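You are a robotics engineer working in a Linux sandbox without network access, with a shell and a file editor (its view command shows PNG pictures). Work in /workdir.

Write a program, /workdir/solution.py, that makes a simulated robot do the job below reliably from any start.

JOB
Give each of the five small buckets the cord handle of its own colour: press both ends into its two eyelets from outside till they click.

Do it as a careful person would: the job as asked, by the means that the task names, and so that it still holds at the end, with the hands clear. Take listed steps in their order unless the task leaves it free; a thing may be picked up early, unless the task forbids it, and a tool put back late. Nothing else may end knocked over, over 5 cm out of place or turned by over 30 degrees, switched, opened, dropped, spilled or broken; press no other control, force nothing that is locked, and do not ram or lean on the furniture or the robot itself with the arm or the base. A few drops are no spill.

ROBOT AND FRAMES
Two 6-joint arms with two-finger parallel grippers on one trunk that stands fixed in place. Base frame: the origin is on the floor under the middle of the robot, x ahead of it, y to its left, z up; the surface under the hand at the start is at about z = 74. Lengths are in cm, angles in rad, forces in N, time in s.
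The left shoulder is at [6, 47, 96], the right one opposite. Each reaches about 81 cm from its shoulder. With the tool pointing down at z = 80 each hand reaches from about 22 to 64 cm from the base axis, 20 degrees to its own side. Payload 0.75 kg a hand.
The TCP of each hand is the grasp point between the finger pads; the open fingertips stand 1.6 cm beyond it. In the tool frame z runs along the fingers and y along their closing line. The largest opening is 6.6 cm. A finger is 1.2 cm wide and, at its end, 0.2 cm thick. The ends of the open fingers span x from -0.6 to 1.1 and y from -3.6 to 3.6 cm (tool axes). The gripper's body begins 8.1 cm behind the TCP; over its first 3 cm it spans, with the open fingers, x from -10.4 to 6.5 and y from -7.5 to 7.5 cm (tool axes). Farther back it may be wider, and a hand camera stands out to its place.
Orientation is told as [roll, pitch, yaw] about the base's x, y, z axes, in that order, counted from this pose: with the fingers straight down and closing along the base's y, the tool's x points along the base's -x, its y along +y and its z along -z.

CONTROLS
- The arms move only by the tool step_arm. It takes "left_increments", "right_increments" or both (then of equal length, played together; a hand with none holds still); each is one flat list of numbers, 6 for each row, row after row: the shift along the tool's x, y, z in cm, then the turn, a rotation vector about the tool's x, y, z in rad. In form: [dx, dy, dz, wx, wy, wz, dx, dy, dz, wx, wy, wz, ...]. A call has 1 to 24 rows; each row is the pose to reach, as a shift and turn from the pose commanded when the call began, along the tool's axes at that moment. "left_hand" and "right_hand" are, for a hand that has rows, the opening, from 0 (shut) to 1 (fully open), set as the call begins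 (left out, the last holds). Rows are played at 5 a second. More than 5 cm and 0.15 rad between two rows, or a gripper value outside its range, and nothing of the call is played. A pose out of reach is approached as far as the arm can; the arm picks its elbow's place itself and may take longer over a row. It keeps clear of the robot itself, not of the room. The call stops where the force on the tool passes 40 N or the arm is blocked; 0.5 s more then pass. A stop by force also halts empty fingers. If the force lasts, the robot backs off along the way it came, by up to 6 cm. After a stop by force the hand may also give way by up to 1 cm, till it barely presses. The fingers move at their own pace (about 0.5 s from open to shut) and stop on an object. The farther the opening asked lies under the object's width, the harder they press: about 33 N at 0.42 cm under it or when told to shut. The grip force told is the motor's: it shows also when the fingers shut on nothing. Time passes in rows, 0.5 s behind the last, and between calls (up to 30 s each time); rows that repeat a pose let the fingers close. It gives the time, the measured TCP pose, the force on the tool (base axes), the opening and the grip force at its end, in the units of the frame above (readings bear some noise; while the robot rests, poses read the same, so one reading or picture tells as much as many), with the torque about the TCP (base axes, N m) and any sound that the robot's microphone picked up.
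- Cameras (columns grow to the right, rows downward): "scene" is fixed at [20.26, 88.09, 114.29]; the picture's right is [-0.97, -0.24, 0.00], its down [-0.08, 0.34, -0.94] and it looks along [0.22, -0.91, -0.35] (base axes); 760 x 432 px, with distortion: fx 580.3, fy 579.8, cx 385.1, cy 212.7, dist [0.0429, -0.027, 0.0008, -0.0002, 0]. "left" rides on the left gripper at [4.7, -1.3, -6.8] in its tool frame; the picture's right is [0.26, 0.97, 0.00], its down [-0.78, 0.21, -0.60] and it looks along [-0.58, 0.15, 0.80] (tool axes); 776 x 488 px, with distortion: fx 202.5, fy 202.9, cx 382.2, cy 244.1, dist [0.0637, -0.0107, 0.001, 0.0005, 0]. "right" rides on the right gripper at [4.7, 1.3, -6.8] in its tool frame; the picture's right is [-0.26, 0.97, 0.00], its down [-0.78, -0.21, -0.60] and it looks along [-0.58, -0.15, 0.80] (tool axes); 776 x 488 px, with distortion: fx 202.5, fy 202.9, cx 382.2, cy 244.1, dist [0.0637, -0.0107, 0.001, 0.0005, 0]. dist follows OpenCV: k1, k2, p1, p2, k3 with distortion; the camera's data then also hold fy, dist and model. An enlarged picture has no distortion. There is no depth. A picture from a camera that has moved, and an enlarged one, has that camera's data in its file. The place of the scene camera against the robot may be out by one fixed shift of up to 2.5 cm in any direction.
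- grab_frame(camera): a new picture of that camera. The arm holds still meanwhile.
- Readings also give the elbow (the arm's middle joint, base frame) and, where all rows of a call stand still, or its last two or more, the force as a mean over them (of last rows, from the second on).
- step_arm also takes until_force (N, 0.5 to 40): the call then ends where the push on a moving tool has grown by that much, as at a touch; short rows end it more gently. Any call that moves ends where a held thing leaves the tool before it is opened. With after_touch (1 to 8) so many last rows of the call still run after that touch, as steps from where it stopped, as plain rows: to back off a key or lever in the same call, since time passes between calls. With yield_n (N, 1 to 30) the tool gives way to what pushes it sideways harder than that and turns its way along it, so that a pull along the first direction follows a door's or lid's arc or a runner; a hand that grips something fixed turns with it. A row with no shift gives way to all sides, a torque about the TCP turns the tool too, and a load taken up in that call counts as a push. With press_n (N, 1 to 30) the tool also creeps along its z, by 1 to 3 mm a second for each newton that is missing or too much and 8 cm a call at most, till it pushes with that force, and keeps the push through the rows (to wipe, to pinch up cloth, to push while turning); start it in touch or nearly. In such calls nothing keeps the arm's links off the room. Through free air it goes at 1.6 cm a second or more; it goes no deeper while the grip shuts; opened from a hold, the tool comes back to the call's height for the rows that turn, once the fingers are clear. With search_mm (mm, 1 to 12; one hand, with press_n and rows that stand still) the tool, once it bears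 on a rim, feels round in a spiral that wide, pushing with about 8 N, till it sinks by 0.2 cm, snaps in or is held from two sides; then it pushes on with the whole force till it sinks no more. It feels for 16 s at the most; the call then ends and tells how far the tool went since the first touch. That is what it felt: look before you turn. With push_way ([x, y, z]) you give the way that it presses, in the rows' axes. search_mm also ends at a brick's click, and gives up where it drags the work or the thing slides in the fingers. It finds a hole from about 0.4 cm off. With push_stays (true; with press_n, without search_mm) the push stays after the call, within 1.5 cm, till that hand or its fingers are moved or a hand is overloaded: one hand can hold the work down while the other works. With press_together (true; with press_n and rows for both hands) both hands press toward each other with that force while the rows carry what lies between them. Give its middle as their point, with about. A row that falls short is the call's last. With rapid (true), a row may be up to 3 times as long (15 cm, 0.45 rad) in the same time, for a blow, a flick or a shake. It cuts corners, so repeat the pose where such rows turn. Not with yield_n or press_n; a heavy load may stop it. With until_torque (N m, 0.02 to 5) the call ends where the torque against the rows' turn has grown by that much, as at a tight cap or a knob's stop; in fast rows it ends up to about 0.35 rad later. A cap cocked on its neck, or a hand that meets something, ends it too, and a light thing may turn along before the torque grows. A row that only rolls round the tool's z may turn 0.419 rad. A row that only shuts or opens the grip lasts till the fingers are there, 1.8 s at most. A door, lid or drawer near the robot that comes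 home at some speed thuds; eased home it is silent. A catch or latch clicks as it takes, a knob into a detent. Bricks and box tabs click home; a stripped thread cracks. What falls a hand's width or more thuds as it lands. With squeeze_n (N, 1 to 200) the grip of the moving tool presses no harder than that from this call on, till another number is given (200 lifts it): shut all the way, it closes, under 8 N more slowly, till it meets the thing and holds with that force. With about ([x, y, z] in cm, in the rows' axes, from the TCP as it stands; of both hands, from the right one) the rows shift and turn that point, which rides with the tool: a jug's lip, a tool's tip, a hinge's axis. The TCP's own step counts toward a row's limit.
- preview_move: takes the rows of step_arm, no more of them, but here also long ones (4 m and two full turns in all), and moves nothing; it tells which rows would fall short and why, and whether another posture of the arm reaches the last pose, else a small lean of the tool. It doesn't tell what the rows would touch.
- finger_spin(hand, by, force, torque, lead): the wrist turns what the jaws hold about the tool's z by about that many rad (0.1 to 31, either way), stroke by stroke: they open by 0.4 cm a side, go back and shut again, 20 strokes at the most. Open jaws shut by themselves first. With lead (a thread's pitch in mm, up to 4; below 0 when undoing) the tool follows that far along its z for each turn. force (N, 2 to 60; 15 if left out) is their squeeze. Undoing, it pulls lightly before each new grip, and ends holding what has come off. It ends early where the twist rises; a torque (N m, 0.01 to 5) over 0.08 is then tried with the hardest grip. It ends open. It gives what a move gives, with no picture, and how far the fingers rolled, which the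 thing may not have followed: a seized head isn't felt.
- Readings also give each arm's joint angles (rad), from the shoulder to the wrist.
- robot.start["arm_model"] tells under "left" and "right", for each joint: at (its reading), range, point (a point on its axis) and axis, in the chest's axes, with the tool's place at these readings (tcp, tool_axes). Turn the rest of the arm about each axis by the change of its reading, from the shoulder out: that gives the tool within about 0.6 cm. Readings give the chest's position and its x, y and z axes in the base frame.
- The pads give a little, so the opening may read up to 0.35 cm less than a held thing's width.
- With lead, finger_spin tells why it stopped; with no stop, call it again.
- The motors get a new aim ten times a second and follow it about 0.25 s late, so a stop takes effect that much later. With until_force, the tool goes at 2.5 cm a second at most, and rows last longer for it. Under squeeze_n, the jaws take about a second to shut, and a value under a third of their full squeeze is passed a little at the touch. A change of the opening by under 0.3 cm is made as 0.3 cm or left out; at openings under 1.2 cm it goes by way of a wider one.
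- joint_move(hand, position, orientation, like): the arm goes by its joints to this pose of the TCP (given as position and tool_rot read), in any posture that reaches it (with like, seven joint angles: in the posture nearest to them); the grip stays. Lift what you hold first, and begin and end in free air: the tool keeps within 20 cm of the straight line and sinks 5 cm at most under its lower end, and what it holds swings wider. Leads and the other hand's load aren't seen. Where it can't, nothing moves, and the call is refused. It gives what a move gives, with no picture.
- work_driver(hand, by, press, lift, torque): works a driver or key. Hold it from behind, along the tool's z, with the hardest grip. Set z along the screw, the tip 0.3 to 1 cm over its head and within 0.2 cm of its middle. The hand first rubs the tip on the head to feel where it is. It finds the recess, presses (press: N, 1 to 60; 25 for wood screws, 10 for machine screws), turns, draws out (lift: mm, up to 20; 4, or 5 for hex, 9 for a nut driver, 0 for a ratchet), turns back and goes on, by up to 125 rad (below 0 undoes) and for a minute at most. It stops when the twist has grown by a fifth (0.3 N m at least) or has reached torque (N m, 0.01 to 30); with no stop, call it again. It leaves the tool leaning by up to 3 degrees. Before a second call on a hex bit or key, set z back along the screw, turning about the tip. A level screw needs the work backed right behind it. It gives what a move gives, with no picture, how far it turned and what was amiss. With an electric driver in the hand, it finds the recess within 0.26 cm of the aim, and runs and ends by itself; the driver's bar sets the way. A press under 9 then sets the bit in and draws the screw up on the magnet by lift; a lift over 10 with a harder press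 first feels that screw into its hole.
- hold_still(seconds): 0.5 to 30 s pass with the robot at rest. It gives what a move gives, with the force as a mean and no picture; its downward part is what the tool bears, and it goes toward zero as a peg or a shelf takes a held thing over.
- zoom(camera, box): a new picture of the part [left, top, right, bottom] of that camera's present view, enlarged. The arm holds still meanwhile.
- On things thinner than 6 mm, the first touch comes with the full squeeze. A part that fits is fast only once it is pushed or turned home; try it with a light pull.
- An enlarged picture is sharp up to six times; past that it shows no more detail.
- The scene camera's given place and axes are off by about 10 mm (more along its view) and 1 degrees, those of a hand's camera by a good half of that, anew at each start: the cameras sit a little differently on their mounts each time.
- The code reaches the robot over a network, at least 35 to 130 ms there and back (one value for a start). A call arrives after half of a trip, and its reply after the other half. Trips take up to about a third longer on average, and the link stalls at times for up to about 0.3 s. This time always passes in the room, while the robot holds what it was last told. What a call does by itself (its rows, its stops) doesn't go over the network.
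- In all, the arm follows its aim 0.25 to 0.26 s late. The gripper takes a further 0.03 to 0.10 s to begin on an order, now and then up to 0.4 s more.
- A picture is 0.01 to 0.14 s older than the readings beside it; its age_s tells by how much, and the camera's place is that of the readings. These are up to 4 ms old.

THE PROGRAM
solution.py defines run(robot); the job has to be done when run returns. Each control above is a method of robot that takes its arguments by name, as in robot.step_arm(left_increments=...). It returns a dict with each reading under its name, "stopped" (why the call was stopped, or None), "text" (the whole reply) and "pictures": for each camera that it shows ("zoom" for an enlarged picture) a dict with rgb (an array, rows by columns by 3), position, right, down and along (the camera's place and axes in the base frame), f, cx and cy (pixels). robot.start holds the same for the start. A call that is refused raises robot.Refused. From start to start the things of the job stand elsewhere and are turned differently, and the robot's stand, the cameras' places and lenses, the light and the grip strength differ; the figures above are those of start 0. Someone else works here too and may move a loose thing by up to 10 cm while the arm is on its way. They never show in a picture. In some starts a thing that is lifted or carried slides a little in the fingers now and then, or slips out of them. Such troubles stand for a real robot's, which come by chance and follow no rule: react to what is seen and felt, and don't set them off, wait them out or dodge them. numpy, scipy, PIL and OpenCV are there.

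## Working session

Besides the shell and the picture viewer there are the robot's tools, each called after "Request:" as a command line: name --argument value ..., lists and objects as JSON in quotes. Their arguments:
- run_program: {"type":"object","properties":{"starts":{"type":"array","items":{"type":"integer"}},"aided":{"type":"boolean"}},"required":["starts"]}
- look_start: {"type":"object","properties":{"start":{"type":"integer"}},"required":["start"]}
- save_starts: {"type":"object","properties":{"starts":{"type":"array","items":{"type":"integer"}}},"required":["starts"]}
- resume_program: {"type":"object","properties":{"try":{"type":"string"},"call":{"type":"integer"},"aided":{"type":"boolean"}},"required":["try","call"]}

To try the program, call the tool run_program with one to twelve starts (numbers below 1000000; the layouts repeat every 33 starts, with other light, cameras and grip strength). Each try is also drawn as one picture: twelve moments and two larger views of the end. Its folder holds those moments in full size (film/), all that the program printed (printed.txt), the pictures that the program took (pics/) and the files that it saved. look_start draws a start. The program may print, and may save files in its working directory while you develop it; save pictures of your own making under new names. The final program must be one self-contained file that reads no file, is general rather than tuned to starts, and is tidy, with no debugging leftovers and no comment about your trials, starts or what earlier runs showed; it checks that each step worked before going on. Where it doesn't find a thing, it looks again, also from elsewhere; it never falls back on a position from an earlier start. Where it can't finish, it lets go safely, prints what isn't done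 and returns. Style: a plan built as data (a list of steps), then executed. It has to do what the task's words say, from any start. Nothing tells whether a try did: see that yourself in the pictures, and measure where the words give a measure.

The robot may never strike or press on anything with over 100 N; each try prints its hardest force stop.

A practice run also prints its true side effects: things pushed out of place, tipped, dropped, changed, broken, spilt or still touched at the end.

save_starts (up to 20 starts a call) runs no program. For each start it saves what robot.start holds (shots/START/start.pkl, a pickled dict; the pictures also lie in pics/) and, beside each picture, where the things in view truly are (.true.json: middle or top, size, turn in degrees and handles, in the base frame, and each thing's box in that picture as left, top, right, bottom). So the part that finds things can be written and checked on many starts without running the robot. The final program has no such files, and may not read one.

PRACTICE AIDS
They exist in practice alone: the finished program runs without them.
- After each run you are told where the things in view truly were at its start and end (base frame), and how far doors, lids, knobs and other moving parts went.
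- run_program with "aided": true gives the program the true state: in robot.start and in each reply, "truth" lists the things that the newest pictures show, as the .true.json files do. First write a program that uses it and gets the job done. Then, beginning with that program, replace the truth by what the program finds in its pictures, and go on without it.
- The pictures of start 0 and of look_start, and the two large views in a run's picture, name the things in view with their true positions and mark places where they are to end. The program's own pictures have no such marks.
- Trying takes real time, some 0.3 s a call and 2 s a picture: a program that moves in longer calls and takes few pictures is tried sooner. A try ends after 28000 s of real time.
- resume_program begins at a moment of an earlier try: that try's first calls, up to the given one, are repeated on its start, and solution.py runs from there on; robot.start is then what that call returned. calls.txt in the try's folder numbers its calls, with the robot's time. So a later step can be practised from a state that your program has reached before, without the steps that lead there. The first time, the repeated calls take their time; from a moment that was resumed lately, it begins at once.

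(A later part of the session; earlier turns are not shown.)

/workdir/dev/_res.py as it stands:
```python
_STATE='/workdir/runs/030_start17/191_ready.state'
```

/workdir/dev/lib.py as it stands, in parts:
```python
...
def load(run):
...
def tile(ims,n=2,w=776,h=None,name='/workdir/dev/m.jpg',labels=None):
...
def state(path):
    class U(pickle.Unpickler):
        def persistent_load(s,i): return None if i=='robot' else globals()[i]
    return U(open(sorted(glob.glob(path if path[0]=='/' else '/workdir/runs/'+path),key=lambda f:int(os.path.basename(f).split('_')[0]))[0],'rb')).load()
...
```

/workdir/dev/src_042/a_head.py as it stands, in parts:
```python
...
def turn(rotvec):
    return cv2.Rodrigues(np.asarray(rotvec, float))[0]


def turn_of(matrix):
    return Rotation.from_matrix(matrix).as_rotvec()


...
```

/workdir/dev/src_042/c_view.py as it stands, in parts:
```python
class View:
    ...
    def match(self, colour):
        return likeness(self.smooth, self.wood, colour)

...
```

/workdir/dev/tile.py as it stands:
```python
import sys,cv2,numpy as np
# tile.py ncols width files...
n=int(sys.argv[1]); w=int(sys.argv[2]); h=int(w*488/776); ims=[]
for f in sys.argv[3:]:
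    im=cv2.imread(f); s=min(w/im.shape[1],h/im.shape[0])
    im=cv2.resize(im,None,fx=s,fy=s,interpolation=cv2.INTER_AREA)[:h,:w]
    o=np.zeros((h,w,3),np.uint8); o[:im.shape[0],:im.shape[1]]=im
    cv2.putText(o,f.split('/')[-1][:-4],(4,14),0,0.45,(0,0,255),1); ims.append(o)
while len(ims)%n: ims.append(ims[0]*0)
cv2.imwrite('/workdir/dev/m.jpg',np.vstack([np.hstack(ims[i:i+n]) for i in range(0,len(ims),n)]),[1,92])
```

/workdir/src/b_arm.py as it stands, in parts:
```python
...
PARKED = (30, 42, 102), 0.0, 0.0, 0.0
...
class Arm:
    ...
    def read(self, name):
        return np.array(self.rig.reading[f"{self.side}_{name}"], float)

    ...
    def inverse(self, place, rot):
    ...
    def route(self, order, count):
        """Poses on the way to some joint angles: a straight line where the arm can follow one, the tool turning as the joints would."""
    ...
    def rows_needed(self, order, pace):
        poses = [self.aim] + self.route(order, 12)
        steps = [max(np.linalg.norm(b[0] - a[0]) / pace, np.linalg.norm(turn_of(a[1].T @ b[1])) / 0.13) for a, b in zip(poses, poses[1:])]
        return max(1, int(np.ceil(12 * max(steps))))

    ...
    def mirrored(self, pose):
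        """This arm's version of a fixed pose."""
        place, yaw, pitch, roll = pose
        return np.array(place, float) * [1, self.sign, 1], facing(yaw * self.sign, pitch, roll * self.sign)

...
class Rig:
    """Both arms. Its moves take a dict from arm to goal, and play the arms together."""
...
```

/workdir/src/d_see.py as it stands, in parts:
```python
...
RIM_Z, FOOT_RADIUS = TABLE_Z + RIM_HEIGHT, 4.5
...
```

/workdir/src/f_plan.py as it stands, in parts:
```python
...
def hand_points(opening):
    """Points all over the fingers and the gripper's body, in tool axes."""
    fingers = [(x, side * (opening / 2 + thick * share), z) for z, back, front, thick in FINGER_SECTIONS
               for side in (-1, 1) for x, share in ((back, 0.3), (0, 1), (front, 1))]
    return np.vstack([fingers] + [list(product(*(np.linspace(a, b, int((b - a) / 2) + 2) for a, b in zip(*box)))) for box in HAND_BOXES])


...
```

View /workdir/runs/043_start201/film.png

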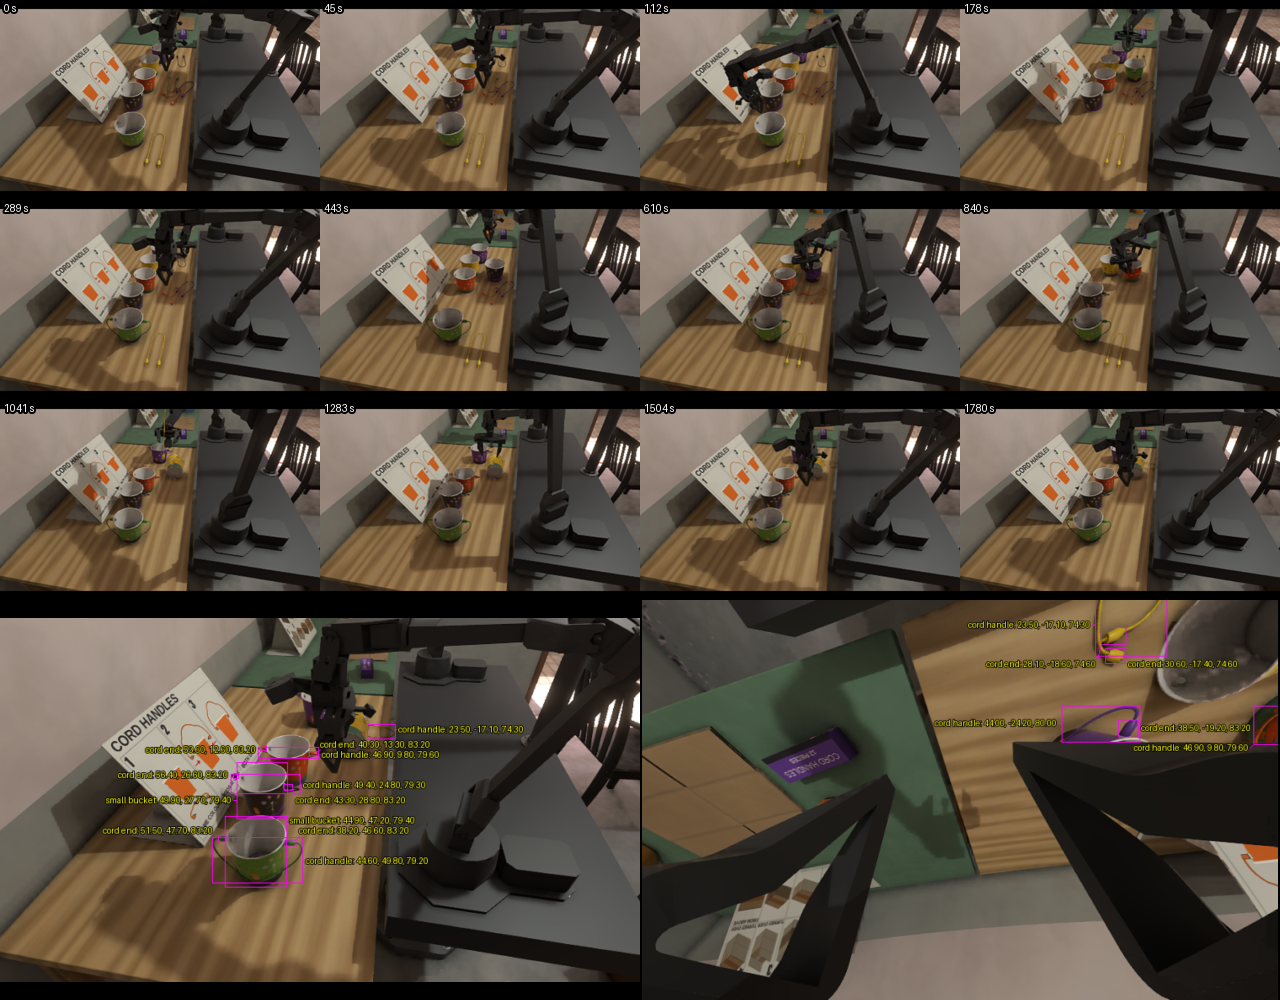

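```bash
cd /workdir && ls runs/043_start201 && ls runs/043_start201/pics | wc -l && head -5 runs/043_start201/calls.txt | cut -c1-250 && grep -n "thud\|snap" runs/043_start201/calls.txt | cut -c1-200 | head -20; cat dev/pic.py dev/sc.py dev/res.py
```

```text
calls.txt
film
film.png
pics
printed.txt
solution.py
818
1 2.6 s step_arm
2 4.2 s step_arm
3 4.3 s grab_frame
4 6.1 s step_arm
5 6.2 s grab_frame
from lib import *
# pic.py cols width run:ids ...
n=int(sys.argv[1]); w=int(sys.argv[2]); Q=[];L=[]
for s in sys.argv[3:]:
    run,ids=s.split(':'); run=sorted(glob.glob('/workdir/runs/'+run))[0]; P=load(run)['pics']
    for t in ids.split(','):
        a,b=(t.split('-')+[t])[:2]
        for e in P:
            if int(a)<=e['i']<=int(b): Q.append(rgb(e)); L.append(f"{run.split('start')[-1]}:{e['i']} {e['args']['camera'][0]}")
tile(Q,n,w,labels=L)
from lib import *
# sc.py RUN/STATEGLOB ...
tile([drawscene(state(a+'*.state')) for a in sys.argv[1:]],3,570,228,labels=sys.argv[1:],name='/workdir/dev/s.jpg')
import sys,glob,os
# res.py RUNGLOB STATEGLOB  -> builds solution.py that resumes there
f=sorted(glob.glob(f'/workdir/runs/{sys.argv[1]}/{sys.argv[2]}.state'),key=lambda f:int(os.path.basename(f).split('_')[0]))[0]
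open('/workdir/dev/_res.py','w').write(f'_STATE={f!r}\n')
os.system('/workdir/dev/mk.sh dev/_res.py '+sys.argv[3]); print(f)
```

```bash
cd /workdir && ls runs/043_start201/pics | sed -n '1,6p;520,530p'; cat runs/043_start201/pics/$(ls runs/043_start201/pics | grep json | sed -n 260p); awk '$2>880 && $2<1060' runs/043_start201/calls.txt | tr '\n' ';' | sed 's/step_arm/m/g; s/ s / /g'; cat dev/lib.py dev/tile.py | head -70
```

```text
000_left.json
000_left.png
000_right.json
000_right.png
000_scene.json
000_scene.png
601_zoom.png
602_zoom.json
602_zoom.png
604_zoom.json
604_zoom.png
605_zoom.json
605_zoom.png
608_zoom.json
608_zoom.png
609_zoom.json
609_zoom.png
{"position": [35.46, 14.77, 90.6], "right": [0.8887, 0.1834, -0.4203], "down": [0.4475, -0.5461, 0.7082], "along": [-0.0996, -0.8174, -0.5674], "f": 956.6, "cx": 416.5, "cy": 181.3, "age_s": 0.046}584 880.1 grab_frame;585 882.4 m;586 882.5 grab_frame;587 883.7 m;588 886.1 m;589 886.2 grab_frame;590 888.4 m;591 888.5 grab_frame;592 892.5 m;593 895.7 m;594 895.8 zoom;595 898.6 m;596 899.8 m;597 899.9 grab_frame;598 902.2 m;599 903.8 m;600 905.6 m;601 907.8 m;602 910.8 m;603 912.6 m;604 914.2 m;605 915.8 m;606 917.0 m;607 919.1 m;608 919.2 zoom;609 923.1 m;610 923.2 grab_frame;611 925.3 m;612 925.4 zoom;613 927.9 m;614 928.0 zoom;615 929.6 m;616 929.7 zoom;617 931.7 m;618 931.8 zoom;619 933.3 m;620 934.9 m;621 935.0 zoom;622 940.4 m;623 943.4 m;624 946.1 m;625 948.7 m;626 948.8 grab_frame;627 951.2 m;628 951.3 zoom;629 953.8 m;630 955.0 m;631 955.1 grab_frame;632 957.6 m;633 959.2 m;634 961.0 m;635 962.8 m;636 964.4 m;637 966.4 m;638 968.0 m;639 969.4 m;640 970.6 m;641 972.8 m;642 972.9 zoom;643 974.9 m;644 980.4 m;645 981.4 m;646 982.7 m;647 985.8 hold_still;648 985.9 zoom;649 1008.6 m;650 1012.6 m;651 1012.7 zoom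;652 1017.5 hold_still;653 1023.1 m;654 1024.9 m;655 1027.1 m;656 1028.6 m;657 1028.6 grab_frame;658 1030.5 m;659 1030.5 grab_frame;660 1032.0 m;661 1032.0 grab_frame;662 1034.3 m;663 1034.3 grab_frame;664 1040.7 m;665 1042.0 m;666 1045.1 hold_still;667 1045.2 zoom;668 1048.0 m;669 1048.0 zoom;670 1050.2 m;671 1050.2 zoom;672 1052.3 m;673 1052.4 zoom;674 1056.5 m;675 1056.6 zoom;676 1057.1 zoom;import pickle,glob,json,os,sys
src=''.join(open(f).read() for f in sorted(glob.glob('/workdir/src/*.py')))
exec(compile(src,'SRC','exec'))
np.set_printoptions(suppress=True,linewidth=200,precision=3)
def note(*a): pass
class FR:
    def __init__(s,start): s.start=start
def load(run):
    run=run if run.startswith('/') else '/workdir/runs/'+run
    d=pickle.load(open(run+'/log.pkl','rb'))
    fs=[f for f in sorted(glob.glob(run+'/pics/*.png'),key=lambda f:int(os.path.basename(f).split('_')[0]))]
    es=[e for e in d['log'] if 'pic' in e]
    fs=fs[len(fs)-len(es):]
    last=d['start']
    for i,e in enumerate(d['log']):
        e['i']=i+1+d.get('base',0)
        if 'left_position' in e: last=e
        if 'pic' in e: e['file']=fs[e['npic']]; e['read']=last
    d['pics']=es
    return d
def rgb(e): return cv2.imread(e['file'])[...,::-1].copy()
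def plot(series,name='/workdir/dev/m.jpg',n=3,w=420,h=300):
    ims=[]
    for title,sets in series:
        im=np.full((h,w,3),255,np.uint8)
        X=np.concatenate([np.array(s[0],float) for s in sets]);Y=np.concatenate([np.array(s[1],float) for s in sets])
        x0,x1,y0,y1=X.min(),X.max()+1e-9,Y.min(),Y.max()+1e-9
        f=lambda x,y:(int(10+(x-x0)/(x1-x0)*(w-20)),int(h-10-(y-y0)/(y1-y0)*(h-40)))
        cv2.line(im,f(x0,0),f(x1,0),(200,200,200));cv2.line(im,f(0,y0),f(0,y1),(200,200,200))
        for k,s in enumerate(sets):
            for x,y in zip(*s): cv2.circle(im,f(x,y),2,[(0,0,255),(0,150,0),(255,0,0),(0,150,255),(200,0,200),(0,0,0)][k%6],-1)
        cv2.putText(im,f'{title} x[{x0:.3g},{x1:.3g}] y[{y0:.3g},{y1:.3g}]',(3,15),0,.45,(0,0,0))
        cv2.rectangle(im,(0,0),(w-1,h-1),(0,0,0)); ims.append(im)
    while len(ims)%n: ims.append(ims[0]*0)
    cv2.imwrite(name,np.vstack([np.hstack(ims[i:i+n]) for i in range(0,len(ims),n)]))
def tile(ims,n=2,w=776,h=None,name='/workdir/dev/m.jpg',labels=None):
    h=h or int(w*488/776); out=[]
    for k,im in enumerate(ims):
        if im.ndim==2: im=np.dstack([im]*3)
        s=min(w/im.shape[1],h/im.shape[0]); im=cv2.resize(im.astype(np.uint8),None,fx=s,fy=s,interpolation=cv2.INTER_AREA)[:h,:w]
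        o=np.zeros((h,w,3),np.uint8); o[:im.shape[0],:im.shape[1]]=im[...,::-1]
        if labels: cv2.putText(o,str(labels[k]),(4,14),0,0.45,(0,0,0),3); cv2.putText(o,str(labels[k]),(4,14),0,0.45,(255,255,255),1)
        out.append(o)
    while len(out)%n: out.append(out[0]*0)
    cv2.imwrite(name,np.vstack([np.hstack(out[i:i+n]) for i in range(0,len(out),n)]),[1,92])
def toolpose(e,side):
    r=e['read'] if 'read' in e else e
    return np.array(r[side+'_position']),Rotation.from_euler('xyz',r[side+'_tool_rot']).as_matrix()@FINGERS_DOWN
def mount0(e,side):
    t,R=toolpose(e,side); p=e['pic']
    return R.T@(p['position']-t), turn(turn_of(R.T@np.array([p['right'],p['down'],p['along']]).T))
def dots(im,uv,c=(0,255,255),r=1):
    for u in np.asarray(uv).reshape(-1,2):
        if np.isfinite(u).all() and abs(u).max()<5000: cv2.circle(im,tuple(u.round().astype(int)),r,c,-1)
def truth0(n,name='cord end'):
    T={}
    for c in ('scene','left','right'):
        for t in json.load(open(f'/workdir/shots/{n%33}/pics/000_{c}.true.json'))['things']:
            if t['name']==name: T[tuple(t['centre'])]=t
    return list(T.values())
class Replay:
    def __init__(s,run,n):
        s.d=load(run); s.start=dict(s.d['start'],pictures=pickle.load(open(f'/workdir/shots/{n%33}/start.pkl','rb'))['pictures']); s.i=0
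    def __getattr__(s,name):
        def call(**k):
            e=s.d['log'][s.i]; s.i+=1; assert e['call']==name,(s.i,name,e['call'])
            if 'pic' in e: e=dict(e,pictures={'zoom' if name=='zoom' else k['camera']:dict(e['pic'],rgb=rgb(e))})
            return e
        return call
def state(path):
```

```bash
cd /workdir/dev && cat > pic2.py <<'E'
from lib import *
# pic2.py cols width run:a-b   (no log needed)
n=int(sys.argv[1]); w=int(sys.argv[2]); Q=[];L=[]
for s in sys.argv[3:]:
    run,ids=s.split(':'); run=sorted(glob.glob('/workdir/runs/'+run))[0]
    fs=sorted(glob.glob(run+'/pics/*.png'),key=lambda f:int(os.path.basename(f).split('_')[0]))
    calls=[l.split() for l in open(run+'/calls.txt') if 'zoom' in l or 'grab' in l]
    fs=fs[len(fs)-len(calls):]
    for t in ids.split(','):
        a,b=(t.split('-')+[t])[:2]
        for f,c in zip(fs,calls):
            if int(a)<=int(c[0])<=int(b):
                j=json.load(open(f[:-3]+'json')); Q.append(cv2.imread(f)[...,::-1]); L.append(f"{c[0]} {c[1]}s {np.round(j['position'])}")
tile(Q,n,w,labels=L)
E
python3 pic2.py 4 420 043_start201:621-676
```

```text
(no output)
```

View /workdir/dev/m.jpg

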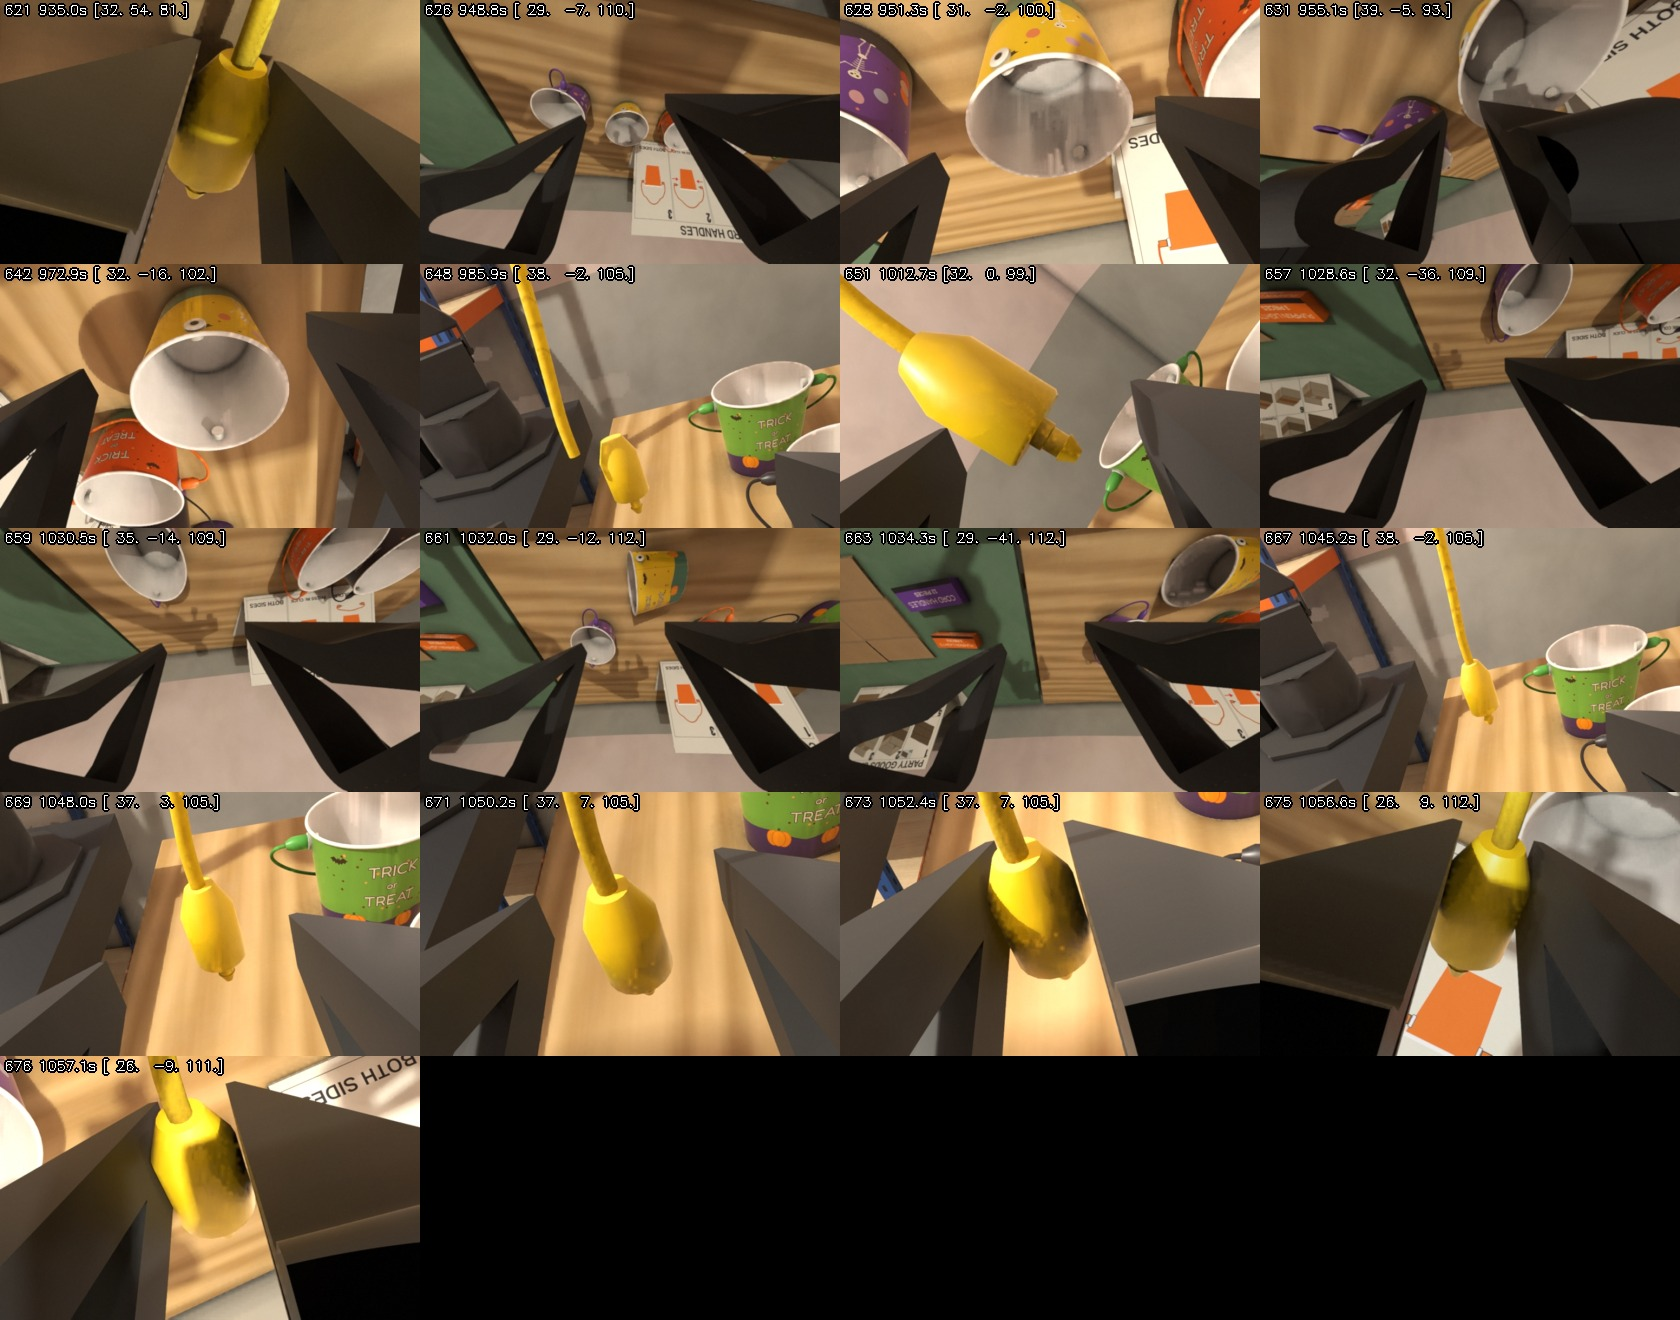

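```bash
cd /workdir/dev && cat > t50.py <<'E'
from lib import *
run='/workdir/runs/043_start201'
fs=sorted(glob.glob(run+'/pics/*.png'),key=lambda f:int(os.path.basename(f).split('_')[0]))
calls=[l.split() for l in open(run+'/calls.txt') if 'zoom' in l or 'grab' in l]
fs=fs[len(fs)-len(calls):]
J={int(c[0]):json.load(open(f[:-3]+'json')) for f,c in zip(fs,calls)}
for k in (642,648,651,667,669): print(k,J[k])
st=pickle.load(open('/workdir/shots/3/start.pkl','rb'))
class R: start=st; Refused=Exception
rig=Rig(R); print(rig.right.lengths, rig.right.shoulder, rig.right.mount)
E
python3 t50.py; sed -n 70,110p lib.py
```

```text
642 {'position': [31.88, -16.04, 101.63], 'right': [-0.9616, 0.2696, 0.0519], 'down': [0.2286, 0.6817, 0.695], 'along': [0.1519, 0.6802, -0.717], 'f': 549.9, 'cx': 378.8, 'cy': 278.2, 'age_s': 0.024}
648 {'position': [37.99, -1.77, 105.23], 'right': [0.9632, 0.0305, -0.2671], 'down': [-0.1575, -0.7411, -0.6526], 'along': [-0.2178, 0.6707, -0.7091], 'f': 671.3, 'cx': 428.1, 'cy': 579.3, 'age_s': 0.053}
651 {'position': [32.11, 0.34, 99.22], 'right': [0.51, -0.2439, -0.8249], 'down': [-0.8599, -0.1212, -0.4958], 'along': [0.0209, 0.9622, -0.2717], 'f': 888.2, 'cx': 412.4, 'cy': 476.6, 'age_s': 0.037}
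667 {'position': [37.75, -1.51, 105.39], 'right': [0.9645, 0.0355, -0.2618], 'down': [-0.151, -0.7391, -0.6564], 'along': [-0.2168, 0.6726, -0.7075], 'f': 663.2, 'cx': 413.6, 'cy': 566.0, 'age_s': 0.031}
669 {'position': [37.11, 3.07, 105.17], 'right': [0.9774, 0.0382, -0.208], 'down': [-0.107, -0.7588, -0.6423], 'along': [-0.1825, 0.6501, -0.7376], 'f': 883.2, 'cx': 410.1, 'cy': 485.9, 'age_s': 0.052}
[30.589 29.997 19.973] [  6.01 -46.98  96.  ] (array([ 4.698,  1.296, -6.697]), array([[-0.255, -0.775, -0.578],
       [ 0.967, -0.206, -0.152],
       [-0.001, -0.597,  0.802]]))
def state(path):
    class U(pickle.Unpickler):
        def persistent_load(s,i): return None if i=='robot' else globals()[i]
    return U(open(sorted(glob.glob(path if path[0]=='/' else '/workdir/runs/'+path),key=lambda f:int(os.path.basename(f).split('_')[0]))[0],'rb')).load()
def checkpoint(*a): pass
def viewof(rig,e):
    rig.reading=e['read']; a=getattr(rig,e['args']['camera']); return a.view(dict(e['pic'],rgb=rgb(e))),a
def track(run):
    """per step_arm call and arm: dict(i, side, order, q0, q, F, rows)"""
    d=load(run); sc=state(run+'/*.state'); rig=sc.rig; rig.reading=d['start']; out=[]
    aim={a:a.chain(a.joints+[0,-.012,0,0,0,0])[:2] for a in rig.arms}; q={a:a.joints for a in rig.arms}
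    for e in d['log']:
        if e['call']!='step_arm': continue
        rig.reading=e
        for a in rig.arms:
            inc=e['args'].get(a.side+'_increments'); o0=a.inverse(*aim[a])
            if inc: p,r=aim[a]; aim[a]=(p+r@inc[-6:-3],r@turn(inc[-3:]))
            out.append(dict(i=e['i'],arm=a,order=a.inverse(*aim[a]),o0=o0,q0=q[a],q=a.joints,F=a.read('contact_force'),rows=len(inc or [])//6,w=a.width,run=run)); q[a]=a.joints
            if e['stopped']: aim[a]=a.told
    return out
def drawscene(S):
    im=np.full((300,750,3),200,np.uint8); px=lambda p:(int((75-p[1])*5),int((75-p[0])*5))
    C=dict(green=(0,160,0),yellow=(230,210,0),orange=(255,100,0),purple=(130,0,200),black=(0,0,0))
    cv2.rectangle(im,px((S.near,S.sides[0])),px((90,S.sides[1])),(100,60,0))
    for y,x in zip(*S.far): cv2.circle(im,px((x,y)),0,(0,0,255))
    for b in S.buckets:
        for p in b.cord: cv2.circle(im,px(p),0,C[b.colour])
        if b.place is not None:
            cv2.circle(im,px(b.place),30,C[b.colour],2); cv2.line(im,px(b.place-8*heading(b.angle)),px(b.place+8*heading(b.angle)),C[b.colour],1+b.seated)
        for p,r in b.ends: cv2.line(im,px(p),px(p+3*r[:,0]),(255,0,0),1); cv2.circle(im,px(p-r[:,0]),7,C[b.colour],1)
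    return im
```

```bash
cd /workdir && ls runs/043_start201/film; cat > dev/t51.py <<'E'
import glob,re,numpy as np
np.set_printoptions(suppress=True,precision=2,linewidth=200)
num=r'-?\d+\.?\d*(?:e-?\d+)?'
sc=[]
for d in sorted(glob.glob('runs/039_*')+glob.glob('runs/04[012]_*')):
    L=open(d+'/log.txt').read().split('\n')
    for i,l in enumerate(L):
        if re.match(r'\[\d+\] plug ',l):
            v=list(map(float,re.findall(num,l)))
            if v[5]>90 and v[11]>7:
                sc.append(v[1])
                if v[1]<0.68 or v[8]>-0.95:
                    nx=[list(map(float,re.findall(num,x))) for x in L[i+1:i+4] if re.match(r'\[\d+\] plug ',x)]
                    print(d[5:],np.array(v[:9]),'next',nx and np.array(nx[0][1:9]))
print(len(sc),np.percentile(sc,[1,5,25,50]))
E
python3 dev/t51.py
```

```text
00_0s.png
01_45s.png
02_112s.png
03_178s.png
04_289s.png
05_443s.png
06_610s.png
07_840s.png
08_1041s.png
09_1283s.png
10_1504s.png
11_1780s.png
039_start145 [ 72.     0.58   0.    34.97 -13.44  98.7   -0.34   0.3   -0.89] next [  0.81   0.    34.66 -13.24  98.8   -0.35   0.3   -0.89]
039_start147 [287.     0.37   0.    36.71 -13.62  98.33  -0.05   0.01  -1.  ] next []
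039_start147 [302.     0.42   0.    36.87 -13.77  98.41   0.1   -0.06  -0.99] next []
039_start147 [326.     0.41   0.    36.92 -14.05  97.94  -0.03   0.1   -0.99] next []
039_start147 [349.     0.37   0.    36.98 -13.47  98.31   0.14  -0.02  -0.99] next []
039_start147 [372.     0.37   0.    36.86 -14.67  97.72   0.05   0.04  -1.  ] next []
039_start147 [396.     0.43   0.    36.93 -14.53  97.89   0.04  -0.15  -0.99] next [  0.16   0.    34.86 -14.18  98.07  -0.53  -0.14  -0.83]
039_start147 [422.     0.37   0.    36.95 -15.2   97.48  -0.02   0.02  -1.  ] next []
041_start147 [371.     0.73  17.    34.66 -14.17  98.34  -0.61  -0.27  -0.74] next [  0.71   1.    34.44 -13.99  98.56  -0.61  -0.27  -0.74]
041_start156 [560.     0.45  17.    37.86  12.6   96.44  -0.21   0.62  -0.75] next [ 0.3   7.   34.97 13.87 97.13 -0.32  0.82 -0.48]
266 [0.37 0.69 0.74 0.76]
```

```bash
cd /workdir/dev && cat >> t50.py <<'E'
a=rig.right
def pose(j):
    R=np.array([j['right'],j['down'],j['along']]).T@a.mount[1].T; R=turn(turn_of(R)); return np.array(j['position'])-R@a.mount[0],R
def show(p0,p1,pace=4):
    a.aim=p0; q1=a.inverse(*p1); print('from',a.inverse(*p0),'to',q1)
    n=a.rows_needed(q1,pace); print('rows',n)
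    for p,r in a.route(q1,12):
        P=p+hand_points(6.6)@r.T; print('  tcp',p,'low',P[P[:,2].argmin()],'wrist',p-20*r[:,2])
show(pose(J[648]),pose(J[651]))
show(pose(J[651]),a.mirrored(PARKED))
show(pose(J[642]),pose(J[648]))
E
python3 t50.py | tail -44
```

```text
       [ 0.967, -0.206, -0.152],
       [-0.001, -0.597,  0.802]]))
from [0.777 0.497 1.658 1.827 0.898 0.979] to [ 1.182  0.583  1.826 -2.927  0.93   0.573]
rows 41
  tcp [31.513  2.356 93.476] low [ 34.997 -10.948  88.244] wrist [ 36.581 -14.839 102.346]
  tcp [28.791 -1.021 87.932] low [26.187 -2.386 85.563] wrist [ 35.348 -13.969 101.693]
  tcp [28.279 -5.46  83.519] low [26.856 -7.955 81.069] wrist [ 34.08  -13.154 101.045]
  tcp [29.889 -9.956 80.763] low [ 29.898 -13.142  78.736] wrist [ 32.781 -12.396 100.402]
  tcp [ 33.14  -13.508  79.917] low [ 31.938 -10.344  77.913] wrist [ 31.455 -11.697  99.763]
  tcp [ 37.23  -15.304  80.93 ] low [ 35.72  -13.077  78.061] wrist [ 30.105 -11.059  99.129]
  tcp [ 41.171 -14.874  83.465] low [ 39.864 -13.755  79.929] wrist [ 28.736 -10.485  98.501]
  tcp [ 43.959 -12.186  86.958] low [ 43.342 -12.117  83.075] wrist [27.351 -9.974 97.879]
  tcp [44.759 -7.648 90.716] low [38.321 -8.669 85.679] wrist [25.955 -9.526 97.265]
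  tcp [43.063 -2.039 94.03 ] low [34.32  -4.62  87.119] wrist [24.552 -9.141 96.66 ]
  tcp [38.793  3.636 96.288] low [31.158 -4.291 88.218] wrist [23.145 -8.818 96.064]
  tcp [32.331  8.334 97.067] low [21.076 -0.183 86.425] wrist [21.736 -8.554 95.48 ]
from [ 1.182  0.583  1.826 -2.927  0.93   0.573] to [ 0.205 -0.367  2.077  0.     1.431  0.205]
rows 29
  tcp [32.137  4.14  97.478] low [18.364  0.475 87.019] wrist [17.275 -8.989 94.877]
  tcp [31.942 -0.055 97.89 ] low [17.084  1.518 88.442] wrist [13.96  -8.368 95.15 ]
  tcp [31.748 -4.249 98.301] low [21.715 -5.862 89.191] wrist [12.066 -7.219 96.354]
  tcp [31.554 -8.444 98.712] low [20.847 -6.153 90.565] wrist [11.689 -6.132 98.463]
  tcp [ 31.36  -12.638  99.123] low [23.691 -7.659 92.248] wrist [ 12.74   -5.69  101.361]
  tcp [ 31.165 -16.833  99.534] low [ 25.839 -13.705  94.083] wrist [ 14.958  -6.391 104.851]
  tcp [ 30.971 -21.027  99.945] low [ 24.563 -17.471  95.636] wrist [ 17.959  -8.595 108.669]
  tcp [ 30.777 -25.222 100.356] low [ 30.043 -24.638  96.537] wrist [ 21.29  -12.481 112.507]
  tcp [ 30.583 -29.416 100.767] low [ 29.673 -27.965  97.227] wrist [ 24.494 -18.032 116.042]
  tcp [ 30.388 -33.611 101.178] low [ 29.475 -31.323  98.113] wrist [ 27.178 -25.05  118.965]
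  tcp [ 30.194 -37.805 101.589] low [ 29.419 -34.795  99.181] wrist [ 29.058 -33.187 121.015]
  tcp [ 30. -42. 102.] low [ 30.55  -45.375 100.4  ] wrist [ 30. -42. 122.]
from [ 0.888  0.296  1.529  0.104  1.219 -0.695] to [0.777 0.497 1.658 1.827 0.898 0.979]
rows 26
  tcp [33.424 -9.292 95.942] low [ 36.562 -10.156  93.735] wrist [ 35.597 -13.807 115.304]
  tcp [33.671 -8.097 96.259] low [36.255 -9.357 93.576] wrist [ 37.514 -14.407 114.845]
  tcp [33.918 -6.902 96.577] low [35.786 -8.444 93.479] wrist [ 39.145 -15.017 114.093]
  tcp [34.165 -5.708 96.894] low [35.186 -7.395 93.492] wrist [ 40.447 -15.609 113.097]
  tcp [34.412 -4.513 97.212] low [34.988 -5.936 93.634] wrist [ 41.388 -16.148 111.907]
  tcp [34.659 -3.318 97.53 ] low [34.307 -4.673 93.896] wrist [ 41.949 -16.603 110.582]
  tcp [34.906 -2.123 97.847] low [34.166 -3.063 94.266] wrist [ 42.124 -16.938 109.18 ]
  tcp [35.153 -0.929 98.165] low [33.557 -1.606 94.811] wrist [ 41.916 -17.12  107.761]
  tcp [35.4    0.266 98.482] low [ 43.868 -10.646  93.413] wrist [ 41.343 -17.119 106.383]
  tcp [35.647  1.461 98.8  ] low [ 41.034 -10.381  91.925] wrist [ 40.435 -16.907 105.099]
  tcp [35.894  2.656 99.117] low [37.814 -9.51  91.067] wrist [ 39.231 -16.46  103.959]
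  tcp [36.141  3.85  99.435] low [39.43  -7.637 90.848] wrist [ 37.779 -15.76  103.005]
```

```bash
cd /workdir/dev && cat > t52.py <<'E'
from lib import *
H=hand_points(3.0); out=[]
for run in sorted(glob.glob('/workdir/runs/039_*')+glob.glob('/workdir/runs/04[012]_*')):
    if not os.path.exists(run+'/log.pkl'): continue
    d=pickle.load(open(run+'/log.pkl','rb'))
    if d['base']: continue
    sc=state(run+'/*.state'); rig=sc.rig; rig.reading=d['start']
    steps=sorted((int(os.path.basename(f).split('_')[0]),os.path.basename(f)) for f in glob.glob(run+'/*.state'))
    for a in rig.arms:
        rig.reading=d['start']; aim=a.told; cur=[aim]
        for i,e in enumerate(d['log']):
            if e['call']!='step_arm': continue
            inc=e['args'].get(a.side+'_increments')
            if inc:
                p,r=aim; rows=np.reshape(inc,(-1,6)); cur+=[(p+r@x[:3],r@turn(x[3:])) for x in rows]; aim=cur[-1]
                if len(rows)<24:
                    low=np.array([(p+H@r.T)[:,2].min() for p,r in cur]); dip=min(low[0],low[-1],RIM_Z+3)-low.min()
                    q=[a.inverse(*x) for x in cur]; q=np.array([x for x in q if x is not None])
                    dq=np.ptp(q,0)
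                    if dip>0.3 or low.min()<RIM_Z+2 and dq.max()>1.6: print(run[14:],i+1,a.side,[s for n,s in steps if n<=i][-1:],len(cur),'dip',round(dip,1),low[[0,low.argmin(),-1]].round(1),dq.round(1))
                    cur=[aim]
            if e['stopped']: rig.reading=e; aim=a.told; cur=[aim]
E
OMP_NUM_THREADS=1 python3 t52.py > o.txt; wc -l o.txt; grep -v "dip 0.0\|dip -" o.txt | cut -c1-170 | head -40; grep "dip 0.0" o.txt | grep -v "put_back\|bring_b\|make_room" | cut -c1-170 | head -20
```

```text
55 o.txt
039_start137 599 right ['579_purple_take_both_ends.state'] 21 dip 0.0 [85.8 85.  85. ] [1.  0.4 0.6 0.6 0.2 2.9]
039_start144 747 left ['736_yellow_pick_cord.state'] 6 dip 0.0 [74.3 74.3 74.7] [0.1 0.1 0.2 3.3 0.2 3.4]
039_start144 752 left ['750_yellow_recover.state'] 21 dip 0.0 [74.7 74.7 90.6] [0.1 0.6 0.3 3.  0.9 3.1]
039_start144 705 right ['702_black_lay_down.state'] 41 dip 0.0 [123.1  74.3  74.3] [0.6 1.  0.7 0.4 1.  2.9]
039_start147 444 right ['441_purple_lay_down.state'] 41 dip 0.0 [123.1  74.4  74.4] [0.5 1.  0.7 0.4 0.9 2.9]
039_start149 606 right ['598_orange_lay_down.state'] 37 dip 0.0 [122.8  82.3  82.3] [0.4 0.9 0.5 0.3 0.7 2.7]
039_start150 180 left ['168_black_pick_cord.state'] 16 dip 0.0 [86.6 84.9 84.9] [0.2 0.3 0.4 0.8 0.1 1.8]Traceback (most recent call last):
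  File "/workdir/dev/t52.py", line 7, in <module>
    sc=state(run+'/*.state'); rig=sc.rig; rig.reading=d['start']
  File "/workdir/dev/lib.py", line 73, in state
    return U(open(sorted(glob.glob(path if path[0]=='/' else '/workdir/runs/'+path),key=lambda f:int(os.path.basename(f).split('_')[0]))[0],'rb')).load()
                  ~~~~~~~~~~~~~~~~~~~~~~~~~~~~~~~~~~~~~~~~~~~~~~~~~~~~~~~~~~~~~~~~~~~~~~~~~~~~~~~~~~~~~~~~~~~~~~~~~~~~~~~~~~~~~~~~~~~~~~^^^
IndexError: list index out of range
```

```bash
cd /workdir/dev && sed -i "s/    if d\['base'\]: continue/    if d['base'] or not glob.glob(run+'\/*.state'): continue/" t52.py && OMP_NUM_THREADS=1 python3 t52.py > o.txt; wc -l o.txt; grep -v "dip 0.0\|dip -" o.txt | cut -c1-170 | head -40; echo; grep "dip 0.0" o.txt | grep -v "put_back\|bring_b\|make_room" | cut -c1-170 | head -20; echo; grep "put_back\|bring_b\|make_room" o.txt | shuf -n 25 | cut -c1-170
```

```text
177 o.txt

039_start137 599 right ['579_purple_take_both_ends.state'] 21 dip 0.0 [85.8 85.  85. ] [1.  0.4 0.6 0.6 0.2 2.9]
039_start144 747 left ['736_yellow_pick_cord.state'] 6 dip 0.0 [74.3 74.3 74.7] [0.1 0.1 0.2 3.3 0.2 3.4]
039_start144 752 left ['750_yellow_recover.state'] 21 dip 0.0 [74.7 74.7 90.6] [0.1 0.6 0.3 3.  0.9 3.1]
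039_start144 705 right ['702_black_lay_down.state'] 41 dip 0.0 [123.1  74.3  74.3] [0.6 1.  0.7 0.4 1.  2.9]
039_start147 444 right ['441_purple_lay_down.state'] 41 dip 0.0 [123.1  74.4  74.4] [0.5 1.  0.7 0.4 0.9 2.9]
039_start149 606 right ['598_orange_lay_down.state'] 37 dip 0.0 [122.8  82.3  82.3] [0.4 0.9 0.5 0.3 0.7 2.7]
039_start150 180 left ['168_black_pick_cord.state'] 16 dip 0.0 [86.6 84.9 84.9] [0.2 0.3 0.4 0.8 0.1 1.8]
041_start156 605 left ['573_orange_pick_cord.state'] 16 dip 0.0 [86.9 85.1 85.1] [0.1 0.2 0.4 1.  0.3 2.3]
041_start156 564 right ['562_orange_recover.state'] 22 dip 0.0 [ 79.5  79.5 100.9] [0.7 1.3 0.6 2.6 0.2 0.5]
041_start162 131 right ['128_black_lay_down.state'] 41 dip 0.0 [122.6  74.3  74.3] [0.3 0.9 0.6 0.4 1.  3.2]
041_start162 280 right ['277_black_lay_down.state'] 41 dip 0.0 [122.6  74.3  74.3] [0.3 1.  0.6 0.4 1.  3.2]
041_start162 380 right ['377_black_lay_down.state'] 41 dip 0.0 [122.6  74.3  74.3] [0.3 1.  0.6 0.4 1.  3.2]
042_start158 560 left ['526_orange_pick_cord.state'] 16 dip 0.0 [86.8 86.5 86.6] [0.2 0.  0.1 0.9 0.4 2.3]

042_start160 60 left ['48_green_bring_bucket.state'] 20 dip 0.0 [85.4 84.7 84.7] [0.2 0.4 0.6 0.2 0.2 2.3]
041_start151 691 left ['670_orange_put_back.state'] 14 dip 0.0 [86.8 84.9 84.9] [0.2 0.1 0.1 0.5 0.2 2. ]
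041_start164 380 right ['350_purple_bring_bucket.state'] 15 dip 0.0 [85.6 84.8 84.8] [0.7 0.3 0.5 0.6 0.3 2.6]
041_start152 200 left ['180_green_put_back.state'] 14 dip 0.0 [86.9 85.7 85.7] [0.2 0.4 0.7 0.5 0.1 1.6]
039_start143 361 left ['349_green_bring_bucket.state'] 13 dip 0.0 [85.2 84.4 84.4] [0.5 0.4 0.5 0.5 0.1 2.3]
041_start147 396 right ['367_purple_bring_bucket.state'] 23 dip 0.0 [86.9 84.8 84.8] [0.9 0.1 0.2 0.5 0.1 1.9]
039_start140 286 left ['265_green_put_back.state'] 16 dip 0.0 [85.8 84.4 84.4] [0.7 0.2 0.3 0.7 0.1 2.8]
042_start159 61 right ['49_purple_bring_bucket.state'] 18 dip 0.0 [85.6 84.4 84.4] [0.8 0.3 0.5 0.5 0.4 2.4]
042_start159 616 right ['604_orange_bring_bucket.state'] 15 dip 0.0 [87.1 84.6 84.6] [0.2 0.2 0.3 1.  0.3 2.1]
039_start144 156 right ['136_purple_put_back.state'] 16 dip 0.0 [86.  84.7 84.7] [0.7 0.4 0.5 0.7 0.3 2.9]
039_start145 730 right ['711_yellow_put_back.state'] 13 dip 0.0 [87.3 85.9 85.9] [0.2 0.2 0.5 0.4 0.  1.9]
041_start155 674 right ['655_yellow_put_back.state'] 11 dip 0.0 [87.4 86.  86. ] [0.1 0.2 0.3 0.4 0.1 1.6]
042_start160 347 right ['327_yellow_put_back.state'] 13 dip 0.0 [86.4 84.9 84.9] [0.  0.1 0.2 0.4 0.2 1.7]
039_start143 188 right ['176_yellow_bring_bucket.state'] 13 dip 0.0 [85.9 85.  85. ] [0.2 0.5 0.8 0.5 0.2 1.9]
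041_start156 154 right ['135_purple_put_back.state'] 15 dip 0.0 [86.8 85.8 85.8] [0.1 0.2 0.4 0.4 0.  1.8]
041_start144 59 left ['48_green_bring_bucket.state'] 18 dip 0.0 [86.1 84.4 84.4] [0.4 0.3 0.5 0.6 0.2 2. ]
041_start144 324 right ['312_orange_bring_bucket.state'] 13 dip 0.0 [86.7 84.5 84.5] [0.1 0.2 0.3 0.5 0.1 1.8]
039_start138 163 right ['143_purple_put_back.state'] 13 dip 0.0 [85.  84.5 84.5] [0.  0.1 0.2 0.5 0.1 1.7]
042_start162 551 left ['538_green_bring_bucket.state'] 31 dip 0.0 [85.4 81.3 81.3] [1.  0.6 0.9 0.5 0.1 2.3]
042_start169 575 left ['555_black_put_back.state'] 16 dip 0.0 [87.3 85.5 85.5] [0.5 0.5 0.9 0.5 0.1 2. ]
041_start153 60 left ['48_green_bring_bucket.state'] 14 dip 0.0 [84.7 84.7 84.7] [0.1 0.1 0.1 0.3 0.3 1.8]
041_start144 608 right ['597_yellow_bring_bucket.state'] 16 dip 0.0 [87.3 85.4 85.4] [0.1 0.5 0.8 0.4 0.1 1.6]
041_start163 409 right ['397_yellow_bring_bucket.state'] 13 dip 0.0 [85.8 85.8 86.4] [0.1 0.  0.1 0.9 0.2 1.9]
042_start159 212 left ['201_green_bring_bucket.state'] 17 dip 0.0 [86.5 85.5 85.5] [0.9 0.2 0.2 0.6 0.  2.1]
042_start168 675 right ['663_purple_bring_bucket.state'] 13 dip 0.0 [85.9 84.7 84.7] [0.3 0.3 0.4 0.4 0.4 1.9]
```

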